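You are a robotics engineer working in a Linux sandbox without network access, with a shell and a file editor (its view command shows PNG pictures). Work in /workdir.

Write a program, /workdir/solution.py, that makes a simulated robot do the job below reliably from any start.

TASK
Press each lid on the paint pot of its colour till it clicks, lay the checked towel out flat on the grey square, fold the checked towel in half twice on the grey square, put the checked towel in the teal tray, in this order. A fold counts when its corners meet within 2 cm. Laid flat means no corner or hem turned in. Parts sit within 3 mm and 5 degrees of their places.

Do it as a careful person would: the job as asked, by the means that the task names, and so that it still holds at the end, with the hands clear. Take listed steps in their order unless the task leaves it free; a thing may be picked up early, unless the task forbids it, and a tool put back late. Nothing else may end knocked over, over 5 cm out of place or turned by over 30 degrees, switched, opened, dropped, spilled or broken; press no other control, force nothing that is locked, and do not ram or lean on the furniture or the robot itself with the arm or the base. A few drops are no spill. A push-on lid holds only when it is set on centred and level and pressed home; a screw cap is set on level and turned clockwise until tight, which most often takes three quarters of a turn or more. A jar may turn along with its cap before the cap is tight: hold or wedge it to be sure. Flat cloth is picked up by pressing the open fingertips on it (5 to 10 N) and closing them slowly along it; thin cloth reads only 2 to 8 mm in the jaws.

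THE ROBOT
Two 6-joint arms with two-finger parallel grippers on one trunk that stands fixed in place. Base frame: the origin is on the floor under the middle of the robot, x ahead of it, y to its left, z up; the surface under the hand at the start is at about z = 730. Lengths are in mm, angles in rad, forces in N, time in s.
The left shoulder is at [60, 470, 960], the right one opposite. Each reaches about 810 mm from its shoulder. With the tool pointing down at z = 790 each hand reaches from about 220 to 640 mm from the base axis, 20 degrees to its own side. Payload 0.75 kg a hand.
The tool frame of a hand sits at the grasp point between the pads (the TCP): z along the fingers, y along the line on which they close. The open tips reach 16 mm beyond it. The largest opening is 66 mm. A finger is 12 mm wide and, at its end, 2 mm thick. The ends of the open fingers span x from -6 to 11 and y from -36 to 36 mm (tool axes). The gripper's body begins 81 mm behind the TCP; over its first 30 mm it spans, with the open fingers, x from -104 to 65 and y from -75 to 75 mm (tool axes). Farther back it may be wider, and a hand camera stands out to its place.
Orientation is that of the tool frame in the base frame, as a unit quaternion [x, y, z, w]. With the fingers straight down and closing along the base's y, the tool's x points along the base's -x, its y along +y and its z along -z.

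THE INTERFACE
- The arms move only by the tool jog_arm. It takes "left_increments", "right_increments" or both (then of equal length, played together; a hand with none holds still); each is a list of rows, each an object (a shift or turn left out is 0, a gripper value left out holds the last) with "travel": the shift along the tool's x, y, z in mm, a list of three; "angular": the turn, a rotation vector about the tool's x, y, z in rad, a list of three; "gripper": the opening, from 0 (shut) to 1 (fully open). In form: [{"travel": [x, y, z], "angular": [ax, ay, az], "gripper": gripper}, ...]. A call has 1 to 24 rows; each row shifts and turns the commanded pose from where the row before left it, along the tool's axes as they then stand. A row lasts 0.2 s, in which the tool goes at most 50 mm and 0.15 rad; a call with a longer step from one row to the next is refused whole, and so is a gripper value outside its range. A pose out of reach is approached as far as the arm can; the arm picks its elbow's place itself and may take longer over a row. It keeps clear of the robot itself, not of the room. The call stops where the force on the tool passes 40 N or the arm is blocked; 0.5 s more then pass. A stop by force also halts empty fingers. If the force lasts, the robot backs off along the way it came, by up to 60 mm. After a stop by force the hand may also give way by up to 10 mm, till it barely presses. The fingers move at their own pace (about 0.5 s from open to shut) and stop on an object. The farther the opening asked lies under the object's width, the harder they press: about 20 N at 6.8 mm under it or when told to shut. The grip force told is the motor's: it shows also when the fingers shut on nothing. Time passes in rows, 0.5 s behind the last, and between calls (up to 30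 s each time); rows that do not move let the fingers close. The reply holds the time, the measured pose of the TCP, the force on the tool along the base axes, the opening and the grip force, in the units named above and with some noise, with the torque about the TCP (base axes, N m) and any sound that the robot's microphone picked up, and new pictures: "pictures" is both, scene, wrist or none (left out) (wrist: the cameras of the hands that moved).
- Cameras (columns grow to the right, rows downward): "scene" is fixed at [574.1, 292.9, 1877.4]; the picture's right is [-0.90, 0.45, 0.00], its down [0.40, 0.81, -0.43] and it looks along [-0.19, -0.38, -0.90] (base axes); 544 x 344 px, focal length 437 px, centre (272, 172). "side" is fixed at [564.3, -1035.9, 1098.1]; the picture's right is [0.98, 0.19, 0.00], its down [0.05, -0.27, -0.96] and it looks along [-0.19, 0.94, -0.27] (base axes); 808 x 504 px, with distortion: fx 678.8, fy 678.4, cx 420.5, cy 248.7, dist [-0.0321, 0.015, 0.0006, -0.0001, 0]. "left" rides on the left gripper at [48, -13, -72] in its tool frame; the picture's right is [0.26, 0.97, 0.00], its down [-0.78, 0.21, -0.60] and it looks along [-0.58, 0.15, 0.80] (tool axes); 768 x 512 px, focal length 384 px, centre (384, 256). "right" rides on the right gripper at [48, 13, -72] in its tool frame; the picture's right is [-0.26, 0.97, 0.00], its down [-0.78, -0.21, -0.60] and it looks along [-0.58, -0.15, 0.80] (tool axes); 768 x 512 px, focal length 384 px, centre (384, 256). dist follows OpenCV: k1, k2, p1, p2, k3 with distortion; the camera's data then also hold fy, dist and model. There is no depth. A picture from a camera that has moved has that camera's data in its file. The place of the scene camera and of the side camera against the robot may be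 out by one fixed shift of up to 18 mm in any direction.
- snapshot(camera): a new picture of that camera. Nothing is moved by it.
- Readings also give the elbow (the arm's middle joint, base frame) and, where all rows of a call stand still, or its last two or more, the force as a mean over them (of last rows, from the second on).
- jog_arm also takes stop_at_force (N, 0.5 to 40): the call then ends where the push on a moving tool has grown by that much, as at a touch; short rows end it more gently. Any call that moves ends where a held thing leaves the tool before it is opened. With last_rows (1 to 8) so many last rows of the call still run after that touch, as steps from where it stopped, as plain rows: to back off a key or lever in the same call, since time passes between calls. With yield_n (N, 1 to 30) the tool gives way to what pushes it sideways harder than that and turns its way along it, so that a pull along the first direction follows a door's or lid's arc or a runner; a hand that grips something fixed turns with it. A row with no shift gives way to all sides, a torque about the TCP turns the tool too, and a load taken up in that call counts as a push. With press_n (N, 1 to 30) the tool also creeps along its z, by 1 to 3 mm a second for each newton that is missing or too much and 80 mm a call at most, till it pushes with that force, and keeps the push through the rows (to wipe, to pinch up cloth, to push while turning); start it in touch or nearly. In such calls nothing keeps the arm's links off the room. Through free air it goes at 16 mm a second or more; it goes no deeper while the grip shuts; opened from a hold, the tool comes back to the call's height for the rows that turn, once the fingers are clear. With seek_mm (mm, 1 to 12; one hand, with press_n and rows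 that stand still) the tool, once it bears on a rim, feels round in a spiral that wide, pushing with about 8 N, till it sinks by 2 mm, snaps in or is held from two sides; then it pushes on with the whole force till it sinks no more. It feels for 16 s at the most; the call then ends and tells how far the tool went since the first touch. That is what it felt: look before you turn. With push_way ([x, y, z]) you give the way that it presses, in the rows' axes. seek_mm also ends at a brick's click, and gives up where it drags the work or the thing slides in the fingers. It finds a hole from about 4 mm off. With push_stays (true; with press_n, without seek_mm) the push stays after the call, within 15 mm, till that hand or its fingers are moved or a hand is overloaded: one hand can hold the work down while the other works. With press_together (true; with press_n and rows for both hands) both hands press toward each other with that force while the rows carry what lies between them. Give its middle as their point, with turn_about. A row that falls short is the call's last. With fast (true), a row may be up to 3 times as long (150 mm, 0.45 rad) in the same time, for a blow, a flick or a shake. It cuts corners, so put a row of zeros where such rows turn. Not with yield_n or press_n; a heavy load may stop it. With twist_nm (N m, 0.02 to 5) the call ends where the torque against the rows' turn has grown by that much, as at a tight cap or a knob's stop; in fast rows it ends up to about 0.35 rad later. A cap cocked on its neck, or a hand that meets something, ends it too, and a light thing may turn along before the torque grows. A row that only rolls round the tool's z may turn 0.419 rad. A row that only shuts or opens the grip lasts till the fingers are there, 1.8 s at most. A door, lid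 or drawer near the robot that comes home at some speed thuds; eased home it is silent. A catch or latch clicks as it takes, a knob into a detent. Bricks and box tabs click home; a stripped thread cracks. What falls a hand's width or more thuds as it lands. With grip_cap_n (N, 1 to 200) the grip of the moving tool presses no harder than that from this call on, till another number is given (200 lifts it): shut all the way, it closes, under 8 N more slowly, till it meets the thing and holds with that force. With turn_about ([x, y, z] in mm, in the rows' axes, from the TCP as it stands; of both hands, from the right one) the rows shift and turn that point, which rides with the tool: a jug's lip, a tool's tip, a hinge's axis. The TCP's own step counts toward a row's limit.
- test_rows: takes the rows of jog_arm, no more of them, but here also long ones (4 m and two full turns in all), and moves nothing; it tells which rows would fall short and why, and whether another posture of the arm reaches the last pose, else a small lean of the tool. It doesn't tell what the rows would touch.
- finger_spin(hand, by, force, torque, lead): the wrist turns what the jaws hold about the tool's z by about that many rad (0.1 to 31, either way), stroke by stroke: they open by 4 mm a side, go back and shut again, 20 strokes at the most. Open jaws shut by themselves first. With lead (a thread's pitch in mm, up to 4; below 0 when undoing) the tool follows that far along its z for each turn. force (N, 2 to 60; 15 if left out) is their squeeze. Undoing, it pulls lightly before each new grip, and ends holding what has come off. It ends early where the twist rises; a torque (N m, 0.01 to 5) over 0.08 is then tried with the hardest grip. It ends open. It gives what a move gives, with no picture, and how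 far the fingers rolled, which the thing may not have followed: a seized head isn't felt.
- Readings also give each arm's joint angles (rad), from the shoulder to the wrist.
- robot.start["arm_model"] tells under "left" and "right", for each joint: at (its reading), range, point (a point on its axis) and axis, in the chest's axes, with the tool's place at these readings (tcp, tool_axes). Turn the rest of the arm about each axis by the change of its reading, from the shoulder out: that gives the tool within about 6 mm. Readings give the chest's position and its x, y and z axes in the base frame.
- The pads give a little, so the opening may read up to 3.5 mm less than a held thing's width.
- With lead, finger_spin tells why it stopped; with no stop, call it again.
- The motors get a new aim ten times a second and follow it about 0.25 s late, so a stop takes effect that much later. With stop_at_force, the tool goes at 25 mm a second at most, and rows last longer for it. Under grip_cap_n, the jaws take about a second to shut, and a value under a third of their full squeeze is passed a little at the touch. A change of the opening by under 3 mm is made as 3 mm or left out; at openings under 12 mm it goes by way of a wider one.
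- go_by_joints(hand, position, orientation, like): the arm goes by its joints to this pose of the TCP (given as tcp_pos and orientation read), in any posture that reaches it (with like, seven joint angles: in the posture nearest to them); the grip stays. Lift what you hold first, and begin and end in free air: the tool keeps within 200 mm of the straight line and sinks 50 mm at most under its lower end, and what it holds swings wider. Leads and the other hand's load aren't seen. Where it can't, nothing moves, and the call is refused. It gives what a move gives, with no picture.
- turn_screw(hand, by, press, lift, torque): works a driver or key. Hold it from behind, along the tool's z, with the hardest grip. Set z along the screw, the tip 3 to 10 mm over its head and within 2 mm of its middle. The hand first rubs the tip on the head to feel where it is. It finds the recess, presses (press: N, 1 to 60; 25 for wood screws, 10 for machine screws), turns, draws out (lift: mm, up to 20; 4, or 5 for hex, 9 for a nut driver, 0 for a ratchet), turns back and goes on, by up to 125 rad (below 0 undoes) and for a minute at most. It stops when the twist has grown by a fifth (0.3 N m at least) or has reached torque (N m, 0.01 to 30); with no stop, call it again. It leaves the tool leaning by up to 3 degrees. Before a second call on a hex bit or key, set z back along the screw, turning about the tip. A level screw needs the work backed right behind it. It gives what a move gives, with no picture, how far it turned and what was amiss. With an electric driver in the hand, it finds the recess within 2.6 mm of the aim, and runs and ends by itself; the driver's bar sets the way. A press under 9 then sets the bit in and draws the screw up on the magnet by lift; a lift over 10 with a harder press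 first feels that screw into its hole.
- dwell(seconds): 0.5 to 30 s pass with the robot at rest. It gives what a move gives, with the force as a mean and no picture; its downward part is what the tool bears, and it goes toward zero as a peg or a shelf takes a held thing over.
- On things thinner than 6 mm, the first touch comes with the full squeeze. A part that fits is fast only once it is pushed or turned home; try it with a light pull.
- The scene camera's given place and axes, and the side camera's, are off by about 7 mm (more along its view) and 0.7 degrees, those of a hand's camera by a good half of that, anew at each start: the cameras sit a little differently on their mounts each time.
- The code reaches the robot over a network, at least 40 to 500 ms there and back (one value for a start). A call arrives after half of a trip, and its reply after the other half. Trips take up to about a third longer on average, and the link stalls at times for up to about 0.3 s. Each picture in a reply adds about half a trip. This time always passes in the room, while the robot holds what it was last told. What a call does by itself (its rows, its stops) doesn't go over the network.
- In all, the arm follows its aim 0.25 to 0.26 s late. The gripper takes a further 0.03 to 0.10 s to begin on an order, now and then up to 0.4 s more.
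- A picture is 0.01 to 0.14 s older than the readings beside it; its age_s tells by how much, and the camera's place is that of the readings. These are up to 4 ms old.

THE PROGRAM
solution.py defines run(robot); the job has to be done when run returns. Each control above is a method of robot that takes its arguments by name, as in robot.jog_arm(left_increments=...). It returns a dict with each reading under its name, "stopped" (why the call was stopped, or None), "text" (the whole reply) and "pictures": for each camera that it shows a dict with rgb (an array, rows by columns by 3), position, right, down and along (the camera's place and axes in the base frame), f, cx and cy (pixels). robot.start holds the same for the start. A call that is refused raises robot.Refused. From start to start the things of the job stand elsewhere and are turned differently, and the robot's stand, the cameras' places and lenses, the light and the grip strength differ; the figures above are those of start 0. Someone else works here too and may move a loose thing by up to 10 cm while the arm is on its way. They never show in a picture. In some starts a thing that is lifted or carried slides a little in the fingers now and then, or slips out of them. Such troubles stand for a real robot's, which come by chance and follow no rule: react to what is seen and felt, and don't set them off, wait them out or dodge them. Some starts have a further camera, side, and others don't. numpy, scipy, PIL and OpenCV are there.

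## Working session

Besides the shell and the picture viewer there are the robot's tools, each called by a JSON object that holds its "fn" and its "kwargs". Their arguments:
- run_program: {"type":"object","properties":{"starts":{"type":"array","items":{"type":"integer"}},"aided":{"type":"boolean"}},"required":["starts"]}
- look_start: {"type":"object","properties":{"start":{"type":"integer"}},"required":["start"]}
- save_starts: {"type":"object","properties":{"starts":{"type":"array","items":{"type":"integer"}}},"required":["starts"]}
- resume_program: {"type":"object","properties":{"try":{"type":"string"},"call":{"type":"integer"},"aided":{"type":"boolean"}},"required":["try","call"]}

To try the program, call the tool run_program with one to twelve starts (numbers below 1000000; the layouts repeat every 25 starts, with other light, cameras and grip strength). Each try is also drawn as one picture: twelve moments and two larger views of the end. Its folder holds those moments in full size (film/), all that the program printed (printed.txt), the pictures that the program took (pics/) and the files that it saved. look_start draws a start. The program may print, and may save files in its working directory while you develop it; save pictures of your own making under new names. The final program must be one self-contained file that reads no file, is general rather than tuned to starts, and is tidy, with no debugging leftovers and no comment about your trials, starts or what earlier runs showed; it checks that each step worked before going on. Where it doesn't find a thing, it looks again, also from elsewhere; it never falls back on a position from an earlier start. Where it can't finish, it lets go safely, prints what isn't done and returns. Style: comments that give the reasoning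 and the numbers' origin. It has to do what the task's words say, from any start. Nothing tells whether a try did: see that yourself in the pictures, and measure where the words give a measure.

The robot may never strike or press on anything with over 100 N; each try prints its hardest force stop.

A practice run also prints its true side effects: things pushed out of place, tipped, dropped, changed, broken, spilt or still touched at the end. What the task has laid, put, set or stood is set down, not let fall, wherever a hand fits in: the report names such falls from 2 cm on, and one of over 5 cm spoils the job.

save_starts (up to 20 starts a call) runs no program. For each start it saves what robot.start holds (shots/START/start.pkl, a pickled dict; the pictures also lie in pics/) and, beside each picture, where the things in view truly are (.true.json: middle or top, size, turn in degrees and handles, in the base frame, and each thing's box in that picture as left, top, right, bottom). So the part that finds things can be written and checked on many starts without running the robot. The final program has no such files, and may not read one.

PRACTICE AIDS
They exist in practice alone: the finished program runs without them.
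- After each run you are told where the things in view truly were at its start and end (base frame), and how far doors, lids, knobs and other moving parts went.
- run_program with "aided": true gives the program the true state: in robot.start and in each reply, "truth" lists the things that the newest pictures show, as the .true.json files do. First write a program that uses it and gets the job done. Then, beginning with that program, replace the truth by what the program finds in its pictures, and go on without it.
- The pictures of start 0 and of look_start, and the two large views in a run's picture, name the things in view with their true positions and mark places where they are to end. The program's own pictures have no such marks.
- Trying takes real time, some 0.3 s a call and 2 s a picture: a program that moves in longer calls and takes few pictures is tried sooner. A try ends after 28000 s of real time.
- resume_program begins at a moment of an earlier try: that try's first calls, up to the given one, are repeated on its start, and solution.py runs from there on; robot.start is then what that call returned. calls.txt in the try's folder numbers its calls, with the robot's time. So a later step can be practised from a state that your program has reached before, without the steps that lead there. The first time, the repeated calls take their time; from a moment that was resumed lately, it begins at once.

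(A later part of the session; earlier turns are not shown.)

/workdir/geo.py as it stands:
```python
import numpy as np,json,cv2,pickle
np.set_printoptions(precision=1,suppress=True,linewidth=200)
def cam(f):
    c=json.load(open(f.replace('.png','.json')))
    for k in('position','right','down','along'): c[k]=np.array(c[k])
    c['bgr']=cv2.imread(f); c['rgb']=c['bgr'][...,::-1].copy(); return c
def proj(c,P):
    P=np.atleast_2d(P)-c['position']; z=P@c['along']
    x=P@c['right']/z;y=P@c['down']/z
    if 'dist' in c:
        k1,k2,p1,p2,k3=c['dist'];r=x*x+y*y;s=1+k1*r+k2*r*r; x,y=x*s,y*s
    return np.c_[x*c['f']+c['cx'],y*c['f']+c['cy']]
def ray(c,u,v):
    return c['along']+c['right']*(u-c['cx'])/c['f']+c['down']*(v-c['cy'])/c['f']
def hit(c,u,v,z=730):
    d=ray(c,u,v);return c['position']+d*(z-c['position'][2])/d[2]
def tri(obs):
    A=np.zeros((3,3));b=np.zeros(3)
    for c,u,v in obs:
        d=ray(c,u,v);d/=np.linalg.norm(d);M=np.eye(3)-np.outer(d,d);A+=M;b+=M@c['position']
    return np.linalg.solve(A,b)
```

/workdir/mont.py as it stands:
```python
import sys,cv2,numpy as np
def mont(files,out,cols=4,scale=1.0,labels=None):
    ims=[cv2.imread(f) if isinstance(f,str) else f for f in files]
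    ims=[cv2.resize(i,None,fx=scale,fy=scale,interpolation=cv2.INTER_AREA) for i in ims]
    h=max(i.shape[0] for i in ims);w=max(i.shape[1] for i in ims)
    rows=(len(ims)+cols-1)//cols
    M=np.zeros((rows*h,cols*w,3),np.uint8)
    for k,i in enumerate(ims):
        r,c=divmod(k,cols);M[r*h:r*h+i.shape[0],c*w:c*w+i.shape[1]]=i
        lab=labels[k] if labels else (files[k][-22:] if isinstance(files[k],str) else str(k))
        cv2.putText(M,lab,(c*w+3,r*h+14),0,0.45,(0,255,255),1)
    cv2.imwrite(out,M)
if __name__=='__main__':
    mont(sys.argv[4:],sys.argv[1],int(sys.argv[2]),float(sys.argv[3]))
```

{"fn": "run_program", "kwargs": {"starts": [1,3,8], "aided": true}}

```text
start 1: the program ran to its end; ended at 33 s after 18 calls; force stops 0; side effects: none; picture: runs/004_start1/film.png
truly, at the start (base frame, mm): four-pot paint set middle [391.0, -479.0, 750.0], turned -90.0 degrees; blue paint lid middle [469.0, -233.0, 735.0], turned 13.0 degrees; yellow paint lid middle [595.0, -445.0, 735.0], turned 146.0 degrees; purple paint lid middle [307.0, -344.0, 735.0], turned -155.0 degrees; orange paint lid middle [468.0, -413.0, 735.0], turned -115.0 degrees; checked towel middle [331.0, -221.0, 753.0], its own corners [[260.0, -90.0, 731.0], [276.0, -141.0, 735.0], [401.0, -334.0, 735.0], [346.0, -191.0, 767.0]], 23% lying open; grey square top [480.0, 195.0, 730.0], turned -90.0 degrees; towel tray top [622.0, -260.0, 734.0], turned -90.0 degrees; teal tray middle [622.0, -260.0, 742.0], turned -90.0 degrees
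truly, at the end (base frame, mm): four-pot paint set middle [391.0, -479.0, 750.0], turned -90.0 degrees; blue paint lid middle [469.0, -233.0, 735.0], turned 13.0 degrees; yellow paint lid middle [595.0, -445.0, 735.0], turned 146.0 degrees; purple paint lid middle [307.0, -344.0, 735.0], turned -155.0 degrees; orange paint lid middle [468.0, -413.0, 735.0], turned -115.0 degrees; checked towel middle [422.0, 268.0, 741.0], its own corners [[361.0, 441.0, 750.0], [428.0, 352.0, 731.0], [419.0, 101.0, 740.0], [389.0, 96.0, 739.0]], 31% lying open; grey square top [480.0, 195.0, 730.0], turned -90.0 degrees; towel tray top [622.0, -260.0, 734.0], turned -90.0 degrees; teal tray middle [622.0, -260.0, 742.0], turned -90.0 degrees
truly, parts that move: second window handle turns from 0 (shut) to 90 (open) degrees: 0 at the start, 0 to 0 on the way, 0 at the end
over left t=2.4 real=3.3 p [ 274.3 -113.2  820.5] err [ 2.4 -1.2 10.5] rot [-0.8 -0.8  0.5] F [0.1, -2.0, 1.3] w 40.0 0.0 None
down left t=6.2 real=6.2 p [ 273.6 -110.1  744.4] err [ 1.7  1.9 14.4] rot [ 0.6 -0.3  0.1] F [-2.4, 3.1, 0.4] w 40.0 0.0 stopped in row 10 (left hand): the force on the tool changed by as much as was asked; the commanded pose now lies on the row's line, as far along as the tool got
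pinch left t=9.7 real=13.5 p [ 275.9 -119.   743.7] err [ 4.  -7.  -0.7] rot [-1.5 -0.8  0.2] F [-2.5, 8.4, 8.9] w 2.6 24.0 None
lift left t=11.2 real=6.2 p [ 270.8 -110.6  821. ] err [ -1.1   1.4 -37.7] rot [1.9 0.5 0.1] F [0.4, 0.9, -2.8] w 2.5 23.6 None
towel [[265.0, -83.0, 824.0], [309.0, -88.0, 737.0], [401.0, -331.0, 733.0], [350.0, -198.0, 770.0]] 0.24 837.0
lift left t=15.7 real=13.7 p [ 400.9   93.7 1202.1] err [  0.9  -1.3 -27.9] rot [ 1.1  1.3 -0. ] F [1.1, -0.8, -1.4] w 2.5 23.9 None
towel [[395.0, 106.0, 1177.0], [440.0, 121.0, 1119.0], [427.0, 125.0, 859.0], [399.0, 56.0, 903.0]] 0.08 1227.0
look right t=18.9 real=10.9 p [ 301.2 -300.1 1004.2] err [ 1.2 -0.1  4.2] rot [-0.4 -0.7 -0.4] F [2.7, 1.8, 0.8] w 66.0 0.0 None
lay left t=21.2 real=6.2 p [ 400.     0.4 1142.3] err [ 0.   5.4 -7.7] rot [-0.2 -0.2  0.1] F [-2.9, 5.3, -4.0] w 2.5 24.3 None
towel [[387.0, 19.0, 1126.0], [420.0, 22.0, 1047.0], [416.0, 39.0, 786.0], [393.0, -31.0, 830.0]] 0.08 1162.0
 left t=26.9 real=19.3 p [394.2 427.2 760.2] err [-5.8 -7.8 -9.8] rot [-1.3  0.1 -0.5] F [-3.4, -0.5, 2.8] w 2.3 24.0 None
lay left t=28.1 real=4.9 p [395.  427.9 760.2] err [-5.  -7.1 -9.8] rot [-1.4  0.1 -0.4] F [-2.7, -0.7, 2.3] w 2.3 23.8 None
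towel [[367.0, 431.0, 760.0], [428.0, 352.0, 731.0], [419.0, 101.0, 740.0], [389.0, 97.0, 739.0]] 0.3 769.0
 left t=30.1 real=4.7 p [396.4 428.1 759.7] err [ -3.6  -6.9 -10.3] rot [-1.4 -0.2 -0.1] F [-0.9, 0.2, 1.9] w 65.7 0.0 None
 left t=32.9 real=5.2 p [ 281.1  247.5 1082.6] err [  1.1   2.5 -17.4] rot [-0.5  0.3  0. ] F [-0.8, 0.9, -2.8] w 65.7 0.0 None
towel [[361.0, 441.0, 750.0], [428.0, 352.0, 731.0], [419.0, 101.0, 740.0], [389.0, 96.0, 739.0]] 0.31 770.0

start 3: the program ran to its end; ended at 44 s after 18 calls; force stops 0; side effects: none; picture: runs/004_start3/film.png
truly, at the start (base frame, mm): four-pot paint set middle [448.0, -371.0, 750.0], turned -88.0 degrees; blue paint lid middle [410.0, -449.0, 735.0], turned -44.0 degrees; yellow paint lid middle [282.0, -402.0, 735.0], turned 35.0 degrees; purple paint lid middle [263.0, -271.0, 735.0], turned -177.0 degrees; orange paint lid middle [469.0, -273.0, 735.0], turned -80.0 degrees; checked towel middle [346.0, -118.0, 747.0], its own corners [[270.0, 24.0, 749.0], [266.0, -66.0, 731.0], [480.0, -183.0, 731.0], [465.0, -134.0, 733.0]], 24% lying open; grey square top [480.0, 295.0, 730.0], turned -90.0 degrees; towel tray top [622.0, -160.0, 734.0], turned -90.0 degrees; teal tray middle [622.0, -160.0, 742.0], turned -90.0 degrees
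truly, at the end (base frame, mm): four-pot paint set middle [448.0, -371.0, 750.0], turned -88.0 degrees; blue paint lid middle [410.0, -449.0, 735.0], turned -44.0 degrees; yellow paint lid middle [282.0, -402.0, 735.0], turned 35.0 degrees; purple paint lid middle [263.0, -271.0, 735.0], turned -177.0 degrees; orange paint lid middle [469.0, -273.0, 735.0], turned -80.0 degrees; checked towel middle [411.0, 312.0, 736.0], its own corners [[370.0, 532.0, 732.0], [351.0, 361.0, 731.0], [394.0, 85.0, 731.0], [473.0, 181.0, 732.0]], 45% lying open; grey square top [480.0, 295.0, 730.0], turned -90.0 degrees; towel tray top [622.0, -160.0, 734.0], turned -90.0 degrees; teal tray middle [622.0, -160.0, 742.0], turned -90.0 degrees
truly, parts that move: second window handle turns from 0 (shut) to 90 (open) degrees: 0 at the start, 0 to 0 on the way, 0 at the end
over left t=2.4 real=3.6 p [281.1   1.4 811.9] err [-0.7 -0.6  1.9] rot [ 0.3 -0.   0.4] F [1.0, -3.5, 0.4] w 40.0 0.0 None
down left t=6.6 real=8.4 p [283.6  -3.3 750.3] err [ 1.8 -5.3 20.3] rot [-1.  -0.6  0.1] F [0.7, -1.5, 4.7] w 40.0 0.1 stopped in row 10 (left hand): the force on the tool changed by as much as was asked; the commanded pose now lies on the row's line, as far along as the tool got
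pinch left t=19.1 real=40.2 p [285.2  -8.1 748.8] err [  3.4 -10.1  -1.5] rot [-2.  -1.   0.1] F [-2.5, 3.8, 7.9] w 3.8 5.8 None
lift left t=20.8 real=7.1 p [280.3   4.2 838.9] err [ -1.5   2.2 -24.9] rot [0.8 0.3 0.1] F [-0.5, 0.5, -2.3] w 3.5 4.5 None
towel [[273.0, 24.0, 835.0], [262.0, -56.0, 731.0], [480.0, -183.0, 731.0], [466.0, -134.0, 733.0]] 0.24 838.0
lift left t=25.5 real=12.8 p [ 397.8  197.8 1211.3] err [ -2.2   2.8 -18.7] rot [-0.7  0.7 -0. ] F [0.7, -0.4, -1.0] w 3.5 4.4 None
towel [[392.0, 191.0, 1182.0], [458.0, 215.0, 1017.0], [413.0, 173.0, 778.0], [459.0, 94.0, 889.0]] 0.1 1217.0
look right t=28.9 real=10.4 p [ 301.5 -298.9 1001.7] err [1.5 1.1 1.7] rot [-0.4 -0.6  0.1] F [1.4, 1.1, 0.1] w 65.9 0.0 None
lay left t=31.3 real=6.5 p [ 396.   101.1 1144.4] err [-4.   6.1 -5.6] rot [-1.5 -0.5  0.3] F [-2.0, 3.2, -2.7] w 3.5 4.3 None
towel [[388.0, 105.0, 1122.0], [435.0, 128.0, 941.0], [418.0, 115.0, 731.0], [461.0, 41.0, 810.0]] 0.1 1147.0
 left t=37.1 real=20.3 p [396.6 522.7 753.1] err [ -3.4 -12.3 -16.9] rot [-2.5 -0.2 -0.4] F [-2.6, -0.4, 1.7] w 3.2 4.3 None
lay left t=38.3 real=5.4 p [397.3 523.9 753.1] err [ -2.7 -11.1 -16.9] rot [-2.5 -0.4 -0.1] F [-3.3, -1.7, 2.0] w 3.2 4.0 None
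towel [[374.0, 519.0, 747.0], [351.0, 362.0, 731.0], [394.0, 85.0, 731.0], [473.0, 181.0, 732.0]] 0.44 759.0
 left t=40.5 real=7.1 p [398.6 524.4 752.5] err [ -1.4 -10.6 -17.5] rot [-2.5 -0.6  0.2] F [-0.3, 0.4, 1.0] w 65.6 0.0 None
 left t=43.2 real=5.9 p [ 275.9  348.3 1083.1] err [ -4.1   3.3 -16.9] rot [-1.6  0.3  0.5] F [0.6, -0.6, -2.5] w 65.6 0.1 None
towel [[370.0, 532.0, 732.0], [351.0, 361.0, 731.0], [394.0, 85.0, 731.0], [473.0, 181.0, 732.0]] 0.45 759.0

start 8: the program ran to its end; ended at 35 s after 18 calls; force stops 0; side effects: none; picture: runs/004_start8/film.png
truly, at the start (base frame, mm): four-pot paint set middle [544.0, -447.0, 750.0], turned -88.0 degrees; blue paint lid middle [339.0, -495.0, 735.0], turned 86.0 degrees; yellow paint lid middle [502.0, -310.0, 735.0], turned 79.0 degrees; purple paint lid middle [357.0, -427.0, 735.0], turned -39.0 degrees; orange paint lid middle [508.0, -376.0, 735.0], turned 50.0 degrees; checked towel middle [386.0, -189.0, 748.0], its own corners [[302.0, -46.0, 733.0], [334.0, -117.0, 731.0], [462.0, -287.0, 731.0], [511.0, -155.0, 735.0]], 31% lying open; grey square top [530.0, 245.0, 730.0], turned -90.0 degrees; towel tray top [669.0, -220.0, 734.0], turned -91.0 degrees
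truly, at the end (base frame, mm): four-pot paint set middle [544.0, -447.0, 750.0], turned -88.0 degrees; blue paint lid middle [339.0, -495.0, 735.0], turned 86.0 degrees; yellow paint lid middle [502.0, -310.0, 735.0], turned 79.0 degrees; purple paint lid middle [357.0, -427.0, 735.0], turned -39.0 degrees; orange paint lid middle [508.0, -376.0, 735.0], turned 50.0 degrees; checked towel middle [474.0, 291.0, 737.0], its own corners [[420.0, 500.0, 734.0], [436.0, 348.0, 731.0], [429.0, 88.0, 731.0], [410.0, 157.0, 731.0]], 33% lying open; grey square top [530.0, 245.0, 730.0], turned -90.0 degrees; towel tray top [669.0, -220.0, 734.0], turned -91.0 degrees
truly, parts that move: second window handle turns from 0 (shut) to 90 (open) degrees: 0 at the start, 0 to 0 on the way, 0 at the end
over left t=2.5 real=3.6 p [313.4 -68.2 817.5] err [-1.3 -0.6  7.5] rot [-0.  -0.2  0.3] F [-3.7, 6.5, -0.2] w 40.0 0.1 None
down left t=6.6 real=8.2 p [315.1 -70.2 746.2] err [ 0.4 -2.6 16.2] rot [-0.2 -0.4  0.1] F [0.2, 0.4, 0.3] w 40.0 0.0 stopped in row 10 (left hand): the force on the tool changed by as much as was asked; the commanded pose now lies on the row's line, as far along as the tool got
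pinch left t=10.3 real=14.8 p [317.2 -71.5 745.4] err [ 2.5 -3.9 -0.8] rot [-0.7 -0.5  0.1] F [-4.7, 10.7, 9.8] w 1.6 29.7 None
lift left t=11.8 real=7.9 p [312.1 -62.7 827.7] err [ -2.6   4.9 -32.7] rot [2.  0.8 0.2] F [1.2, 0.5, -2.4] w 1.6 30.5 None
towel [[304.0, -33.0, 822.0], [337.0, -111.0, 731.0], [462.0, -287.0, 732.0], [514.0, -156.0, 735.0]] 0.31 844.0
lift left t=16.6 real=13.6 p [ 453.   142.6 1205.8] err [  3.   -2.4 -24.2] rot [ 0.8  1.8 -0.2] F [1.5, -1.8, -1.1] w 1.6 29.8 None
towel [[453.0, 153.0, 1179.0], [466.0, 180.0, 994.0], [481.0, 105.0, 798.0], [370.0, 121.0, 909.0]] 0.09 1227.0
look right t=20.0 real=8.1 p [ 301.2 -300.2 1004.7] err [ 1.2 -0.2  4.7] rot [-0.3 -1.1 -0. ] F [-0.2, 1.5, 2.2] w 66.0 0.1 None
lay left t=22.3 real=5.6 p [ 450.    49.8 1145. ] err [ 0.   4.8 -5. ] rot [-0.6 -0.2  0. ] F [-3.4, 4.8, -2.7] w 1.6 29.1 None
towel [[441.0, 67.0, 1122.0], [428.0, 70.0, 931.0], [496.0, 49.0, 731.0], [404.0, 16.0, 829.0]] 0.09 1159.0
 left t=28.1 real=20.8 p [446.3 478.2 761.7] err [-3.7 -6.8 -8.3] rot [-1.5  0.2 -0.1] F [-3.2, -0.5, 1.6] w 1.6 29.4 None
lay left t=29.4 real=4.1 p [447.3 478.8 761.3] err [-2.7 -6.2 -8.7] rot [-1.4  0.2 -0.3] F [-4.5, -0.5, 1.7] w 1.6 30.5 None
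towel [[420.0, 481.0, 759.0], [437.0, 349.0, 731.0], [429.0, 88.0, 731.0], [410.0, 157.0, 731.0]] 0.33 764.0
 left t=31.6 real=4.0 p [447.8 479.9 761.5] err [-2.2 -5.1 -8.5] rot [-1.4  0.1 -0.3] F [-2.8, -0.6, 0.6] w 65.6 0.0 None
 left t=34.3 real=4.9 p [ 330.6  296.4 1082.8] err [  0.6   1.4 -17.2] rot [-0.2  1.1  0.1] F [0.6, -0.2, -1.9] w 65.6 0.1 None
towel [[420.0, 500.0, 734.0], [436.0, 348.0, 731.0], [429.0, 88.0, 731.0], [410.0, 157.0, 731.0]] 0.33 760.0
```

```bash
cd /workdir; for d in $(ls -d runs/* | tail -3); do echo $d; cut -c1-230 $d/printed.txt; ls $d/pics/*.png | xargs -n1 basename | tr '\n' ' '; done
```

```text
runs/004_start1
over left t=2.4 real=3.3 p [ 274.3 -113.2  820.5] err [ 2.4 -1.2 10.5] rot [-0.8 -0.8  0.5] F [0.1, -2.0, 1.3] w 40.0 0.0 None
down left t=6.2 real=6.2 p [ 273.6 -110.1  744.4] err [ 1.7  1.9 14.4] rot [ 0.6 -0.3  0.1] F [-2.4, 3.1, 0.4] w 40.0 0.0 stopped in row 10 (left hand): the force on the tool changed by as much as was asked; the commanded pose now
pinch left t=9.7 real=13.5 p [ 275.9 -119.   743.7] err [ 4.  -7.  -0.7] rot [-1.5 -0.8  0.2] F [-2.5, 8.4, 8.9] w 2.6 24.0 None
lift left t=11.2 real=6.2 p [ 270.8 -110.6  821. ] err [ -1.1   1.4 -37.7] rot [1.9 0.5 0.1] F [0.4, 0.9, -2.8] w 2.5 23.6 None
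towel [[265.0, -83.0, 824.0], [309.0, -88.0, 737.0], [401.0, -331.0, 733.0], [350.0, -198.0, 770.0]] 0.24 837.0
lift left t=15.7 real=13.7 p [ 400.9   93.7 1202.1] err [  0.9  -1.3 -27.9] rot [ 1.1  1.3 -0. ] F [1.1, -0.8, -1.4] w 2.5 23.9 None
towel [[395.0, 106.0, 1177.0], [440.0, 121.0, 1119.0], [427.0, 125.0, 859.0], [399.0, 56.0, 903.0]] 0.08 1227.0
look right t=18.9 real=10.9 p [ 301.2 -300.1 1004.2] err [ 1.2 -0.1  4.2] rot [-0.4 -0.7 -0.4] F [2.7, 1.8, 0.8] w 66.0 0.0 None
lay left t=21.2 real=6.2 p [ 400.     0.4 1142.3] err [ 0.   5.4 -7.7] rot [-0.2 -0.2  0.1] F [-2.9, 5.3, -4.0] w 2.5 24.3 None
towel [[387.0, 19.0, 1126.0], [420.0, 22.0, 1047.0], [416.0, 39.0, 786.0], [393.0, -31.0, 830.0]] 0.08 1162.0
 left t=26.9 real=19.3 p [394.2 427.2 760.2] err [-5.8 -7.8 -9.8] rot [-1.3  0.1 -0.5] F [-3.4, -0.5, 2.8] w 2.3 24.0 None
lay left t=28.1 real=4.9 p [395.  427.9 760.2] err [-5.  -7.1 -9.8] rot [-1.4  0.1 -0.4] F [-2.7, -0.7, 2.3] w 2.3 23.8 None
towel [[367.0, 431.0, 760.0], [428.0, 352.0, 731.0], [419.0, 101.0, 740.0], [389.0, 97.0, 739.0]] 0.3 769.0
 left t=30.1 real=4.7 p [396.4 428.1 759.7] err [ -3.6  -6.9 -10.3] rot [-1.4 -0.2 -0.1] F [-0.9, 0.2, 1.9] w 65.7 0.0 None
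 left t=32.9 real=5.2 p [ 281.1  247.5 1082.6] err [  1.1   2.5 -17.4] rot [-0.5  0.3  0. ] F [-0.8, 0.9, -2.8] w 65.7 0.0 None
towel [[361.0, 441.0, 750.0], [428.0, 352.0, 731.0], [419.0, 101.0, 740.0], [389.0, 96.0, 739.0]] 0.31 770.0
000_left.png 000_right.png 000_scene.png 000_side.png 001_left.png 004_left.png 005_left.png 005_scene.png 006_scene.png 008_scene.png 009_side.png 010_right.png 013_scene.png 017_scene.png 019_left.png 020_scene.png 021_side.png runs/004_start3
over left t=2.4 real=3.6 p [281.1   1.4 811.9] err [-0.7 -0.6  1.9] rot [ 0.3 -0.   0.4] F [1.0, -3.5, 0.4] w 40.0 0.0 None
down left t=6.6 real=8.4 p [283.6  -3.3 750.3] err [ 1.8 -5.3 20.3] rot [-1.  -0.6  0.1] F [0.7, -1.5, 4.7] w 40.0 0.1 stopped in row 10 (left hand): the force on the tool changed by as much as was asked; the commanded pose now li
pinch left t=19.1 real=40.2 p [285.2  -8.1 748.8] err [  3.4 -10.1  -1.5] rot [-2.  -1.   0.1] F [-2.5, 3.8, 7.9] w 3.8 5.8 None
lift left t=20.8 real=7.1 p [280.3   4.2 838.9] err [ -1.5   2.2 -24.9] rot [0.8 0.3 0.1] F [-0.5, 0.5, -2.3] w 3.5 4.5 None
towel [[273.0, 24.0, 835.0], [262.0, -56.0, 731.0], [480.0, -183.0, 731.0], [466.0, -134.0, 733.0]] 0.24 838.0
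lift left t=25.5 real=12.8 p [ 397.8  197.8 1211.3] err [ -2.2   2.8 -18.7] rot [-0.7  0.7 -0. ] F [0.7, -0.4, -1.0] w 3.5 4.4 None
towel [[392.0, 191.0, 1182.0], [458.0, 215.0, 1017.0], [413.0, 173.0, 778.0], [459.0, 94.0, 889.0]] 0.1 1217.0
look right t=28.9 real=10.4 p [ 301.5 -298.9 1001.7] err [1.5 1.1 1.7] rot [-0.4 -0.6  0.1] F [1.4, 1.1, 0.1] w 65.9 0.0 None
lay left t=31.3 real=6.5 p [ 396.   101.1 1144.4] err [-4.   6.1 -5.6] rot [-1.5 -0.5  0.3] F [-2.0, 3.2, -2.7] w 3.5 4.3 None
towel [[388.0, 105.0, 1122.0], [435.0, 128.0, 941.0], [418.0, 115.0, 731.0], [461.0, 41.0, 810.0]] 0.1 1147.0
 left t=37.1 real=20.3 p [396.6 522.7 753.1] err [ -3.4 -12.3 -16.9] rot [-2.5 -0.2 -0.4] F [-2.6, -0.4, 1.7] w 3.2 4.3 None
lay left t=38.3 real=5.4 p [397.3 523.9 753.1] err [ -2.7 -11.1 -16.9] rot [-2.5 -0.4 -0.1] F [-3.3, -1.7, 2.0] w 3.2 4.0 None
towel [[374.0, 519.0, 747.0], [351.0, 362.0, 731.0], [394.0, 85.0, 731.0], [473.0, 181.0, 732.0]] 0.44 759.0
 left t=40.5 real=7.1 p [398.6 524.4 752.5] err [ -1.4 -10.6 -17.5] rot [-2.5 -0.6  0.2] F [-0.3, 0.4, 1.0] w 65.6 0.0 None
 left t=43.2 real=5.9 p [ 275.9  348.3 1083.1] err [ -4.1   3.3 -16.9] rot [-1.6  0.3  0.5] F [0.6, -0.6, -2.5] w 65.6 0.1 None
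towel [[370.0, 532.0, 732.0], [351.0, 361.0, 731.0], [394.0, 85.0, 731.0], [473.0, 181.0, 732.0]] 0.45 759.0
000_left.png 000_right.png 000_scene.png 000_side.png 001_left.png 004_left.png 006_left.png 006_scene.png 007_scene.png 009_scene.png 010_side.png 011_right.png 014_scene.png 018_scene.png 020_left.png 021_scene.png 022_side.png runs/004_start8
over left t=2.5 real=3.6 p [313.4 -68.2 817.5] err [-1.3 -0.6  7.5] rot [-0.  -0.2  0.3] F [-3.7, 6.5, -0.2] w 40.0 0.1 None
down left t=6.6 real=8.2 p [315.1 -70.2 746.2] err [ 0.4 -2.6 16.2] rot [-0.2 -0.4  0.1] F [0.2, 0.4, 0.3] w 40.0 0.0 stopped in row 10 (left hand): the force on the tool changed by as much as was asked; the commanded pose now lie
pinch left t=10.3 real=14.8 p [317.2 -71.5 745.4] err [ 2.5 -3.9 -0.8] rot [-0.7 -0.5  0.1] F [-4.7, 10.7, 9.8] w 1.6 29.7 None
lift left t=11.8 real=7.9 p [312.1 -62.7 827.7] err [ -2.6   4.9 -32.7] rot [2.  0.8 0.2] F [1.2, 0.5, -2.4] w 1.6 30.5 None
towel [[304.0, -33.0, 822.0], [337.0, -111.0, 731.0], [462.0, -287.0, 732.0], [514.0, -156.0, 735.0]] 0.31 844.0
lift left t=16.6 real=13.6 p [ 453.   142.6 1205.8] err [  3.   -2.4 -24.2] rot [ 0.8  1.8 -0.2] F [1.5, -1.8, -1.1] w 1.6 29.8 None
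towel [[453.0, 153.0, 1179.0], [466.0, 180.0, 994.0], [481.0, 105.0, 798.0], [370.0, 121.0, 909.0]] 0.09 1227.0
look right t=20.0 real=8.1 p [ 301.2 -300.2 1004.7] err [ 1.2 -0.2  4.7] rot [-0.3 -1.1 -0. ] F [-0.2, 1.5, 2.2] w 66.0 0.1 None
lay left t=22.3 real=5.6 p [ 450.    49.8 1145. ] err [ 0.   4.8 -5. ] rot [-0.6 -0.2  0. ] F [-3.4, 4.8, -2.7] w 1.6 29.1 None
towel [[441.0, 67.0, 1122.0], [428.0, 70.0, 931.0], [496.0, 49.0, 731.0], [404.0, 16.0, 829.0]] 0.09 1159.0
 left t=28.1 real=20.8 p [446.3 478.2 761.7] err [-3.7 -6.8 -8.3] rot [-1.5  0.2 -0.1] F [-3.2, -0.5, 1.6] w 1.6 29.4 None
lay left t=29.4 real=4.1 p [447.3 478.8 761.3] err [-2.7 -6.2 -8.7] rot [-1.4  0.2 -0.3] F [-4.5, -0.5, 1.7] w 1.6 30.5 None
towel [[420.0, 481.0, 759.0], [437.0, 349.0, 731.0], [429.0, 88.0, 731.0], [410.0, 157.0, 731.0]] 0.33 764.0
 left t=31.6 real=4.0 p [447.8 479.9 761.5] err [-2.2 -5.1 -8.5] rot [-1.4  0.1 -0.3] F [-2.8, -0.6, 0.6] w 65.6 0.0 None
 left t=34.3 real=4.9 p [ 330.6  296.4 1082.8] err [  0.6   1.4 -17.2] rot [-0.2  1.1  0.1] F [0.6, -0.2, -1.9] w 65.6 0.1 None
towel [[420.0, 500.0, 734.0], [436.0, 348.0, 731.0], [429.0, 88.0, 731.0], [410.0, 157.0, 731.0]] 0.33 760.0
000_left.png 000_right.png 000_scene.png 000_side.png 001_left.png 004_left.png 005_left.png 005_scene.png 006_scene.png 008_scene.png 009_side.png 010_right.png 013_scene.png 017_scene.png 019_left.png 020_scene.png 021_side.png 
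```

```bash
cd /workdir; python3 mont.py tmp/a.png 3 0.7 runs/004_start1/pics/{009_side,010_right,019_left}.png runs/004_start3/pics/{010_side,011_right,020_left}.png runs/004_start8/pics/{009_side,010_right,019_left}.png;  python3 mont.py tmp/b.png 3 0.7 runs/004_start1/pics/{001_left,004_left,005_left}.png runs/004_start3/pics/{001_left,004_left,006_left}.png runs/004_start8/pics/{001_left,004_left,005_left}.png
```

```text
(no output)
```

View /workdir/tmp/a.png

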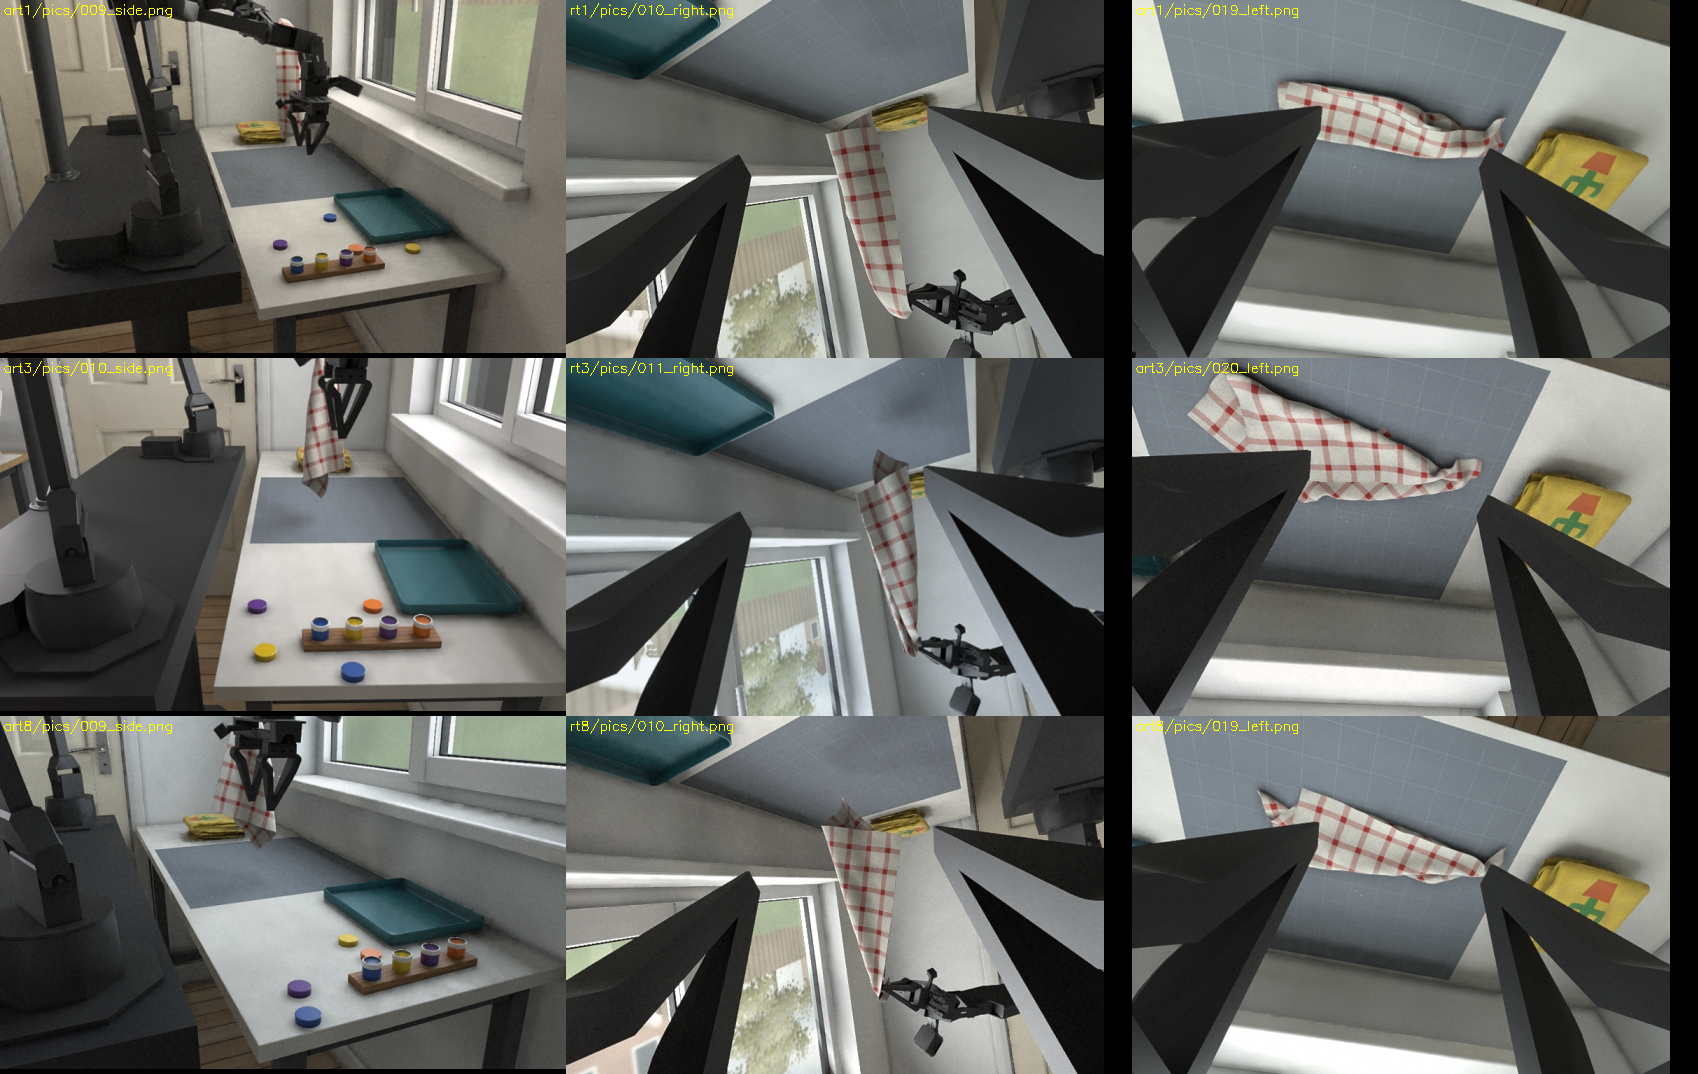

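View /workdir/tmp/b.png

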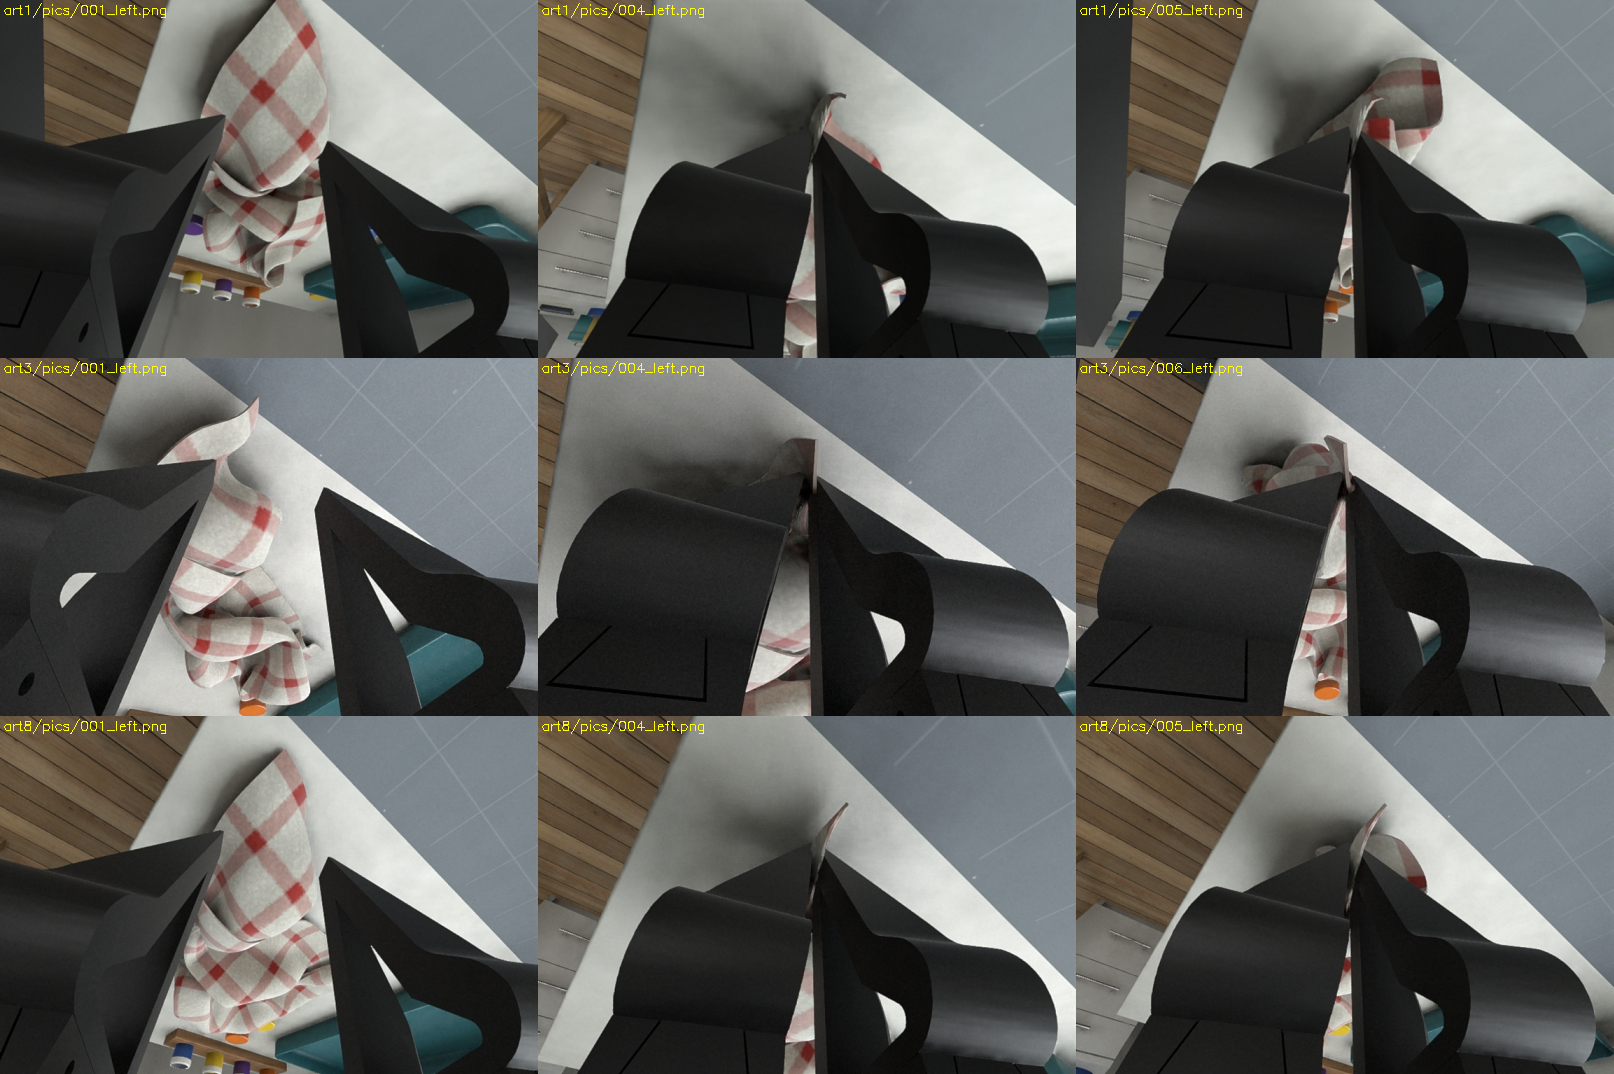

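```bash
cd /workdir; python3 -c "
import pickle
for s in (1,3):
  L=pickle.load(open(f'runs/004_start{s}/log.pkl','rb'))
  for n,r,c in L[2:4]:
    print(n,[l for l in r['text'].split('\n') if not l.startswith('right') and not l.startswith('chest')])
"; cat runs/004_start3/calls.txt | tr '\n' ';'; python3 -c "
from geo import *
for s in (1,23):
  for n in('scene','side'):
    c=cam(f'shots/{s}/pics/000_{n}.png'); 
    d=pickle.load(open(f'shots/{s}/start.pkl','rb'))
    from scipy.spatial.transform import Rotation as Rot
    p=np.array(d['right_tcp_pos']);R=Rot.from_quat(d['right_orientation']).as_matrix()
    k=4 if n=='side' else 6
    im=cv2.resize(c['bgr'],None,fx=k,fy=k,interpolation=cv2.INTER_CUBIC); im=(255*(im/255.)**0.6).astype('uint8')
    for x in range(-150,101,50):
      for z in range(-250,1,50):
        u=proj(c,p+R@[x,0,z])[0]*k; cv2.circle(im,(int(u[0]),int(u[1])),3,(0,0,255),-1); cv2.putText(im,f'{x},{z}',(int(u[0]),int(u[1])),0,0.4,(0,255,255))
    u=proj(c,p+R@[-20,0,-100])[0]*k
    im=cv2.copyMakeBorder(im,400,400,400,400,0)
    cv2.imwrite(f'tmp/h{s}{n}.png',im[int(u[1]):int(u[1])+800,int(u[0]):int(u[0])+800])
"; python3 mont.py tmp/a.png 2 1 tmp/h1side.png tmp/h23side.png
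```

```text
pinch ['time_s: 9.7', 'left_tcp_pos: [275.9, -119.0, 743.7]', 'left_orientation: [0.567, 0.812, -0.076, 0.113]', 'left_ft_force: [-2.5, 8.4, 8.9]', 'left_mean force: [-1.93, 5.7, 5.05]', 'left_wrist_torque: [0.0, 0.0, 0.01]', 'left_gripper_width: 2.6', 'left_grip_force: 24.0', 'left_joint angles: [1.222, 1.094, 0.0, 0.848, -0.007, 0.927, 0.003]', 'left_elbow: [160.9, 194.0, 1045.1]', "left joints allow a turn about the tool's z of: [1.222, -2.967]"]
lift ['time_s: 11.2', 'left_tcp_pos: [270.8, -110.6, 821.0]', 'left_orientation: [0.57, 0.815, -0.059, 0.087]', 'left_ft_force: [0.4, 0.9, -2.8]', 'left_wrist_torque: [-0.07, 0.0, 0.0]', 'left_gripper_width: 2.5', 'left_grip_force: 23.6', 'left_joint angles: [1.223, 0.981, 0.0, 0.796, -0.005, 1.157, 0.003]', 'left_elbow: [155.9, 204.1, 1078.1]', "left joints allow a turn about the tool's z of: [2.967, -2.967]"]
pinch ['time_s: 19.1', 'left_tcp_pos: [285.2, -8.1, 748.8]', 'left_orientation: [0.534, 0.845, -0.01, 0.017]', 'left_ft_force: [-2.5, 3.8, 7.9]', 'left_mean force: [-1.76, 3.15, 7.89]', 'left_wrist_torque: [-0.08, -0.04, 0.02]', 'left_gripper_width: 3.8', 'left_grip_force: 5.8', 'left_joint angles: [1.131, 0.867, 0.0, 1.267, -0.002, 0.97, 0.003]', 'left_elbow: [174.1, 228.0, 1109.0]', "left joints allow a turn about the tool's z of: [2.967, -2.967]"]
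lift ['time_s: 20.8', 'left_tcp_pos: [280.3, 4.2, 838.9]', 'left_orientation: [0.534, 0.846, 0.004, -0.006]', 'left_ft_force: [-0.5, 0.5, -2.3]', 'left_wrist_torque: [-0.08, -0.04, -0.02]', 'left_gripper_width: 3.5', 'left_grip_force: 4.5', 'left_joint angles: [1.129, 0.705, 0.0, 1.246, -0.002, 1.206, 0.002]', 'left_elbow: [162.1, 253.0, 1149.8]', "left joints allow a turn about the tool's z of: [2.967, -2.967]"]
1 2.4 s jog_arm;2 6.6 s jog_arm;3 19.1 s jog_arm;4 20.8 s jog_arm;5 21.1 s snapshot;6 25.5 s jog_arm;7 25.7 s snapshot;8 25.9 s snapshot;9 28.9 s jog_arm;10 31.3 s jog_arm;11 31.5 s snapshot;12 37.1 s jog_arm;13 38.3 s jog_arm;14 38.5 s snapshot;15 40.5 s jog_arm;16 43.2 s jog_arm;17 43.5 s snapshot;18 43.7 s snapshot;
```

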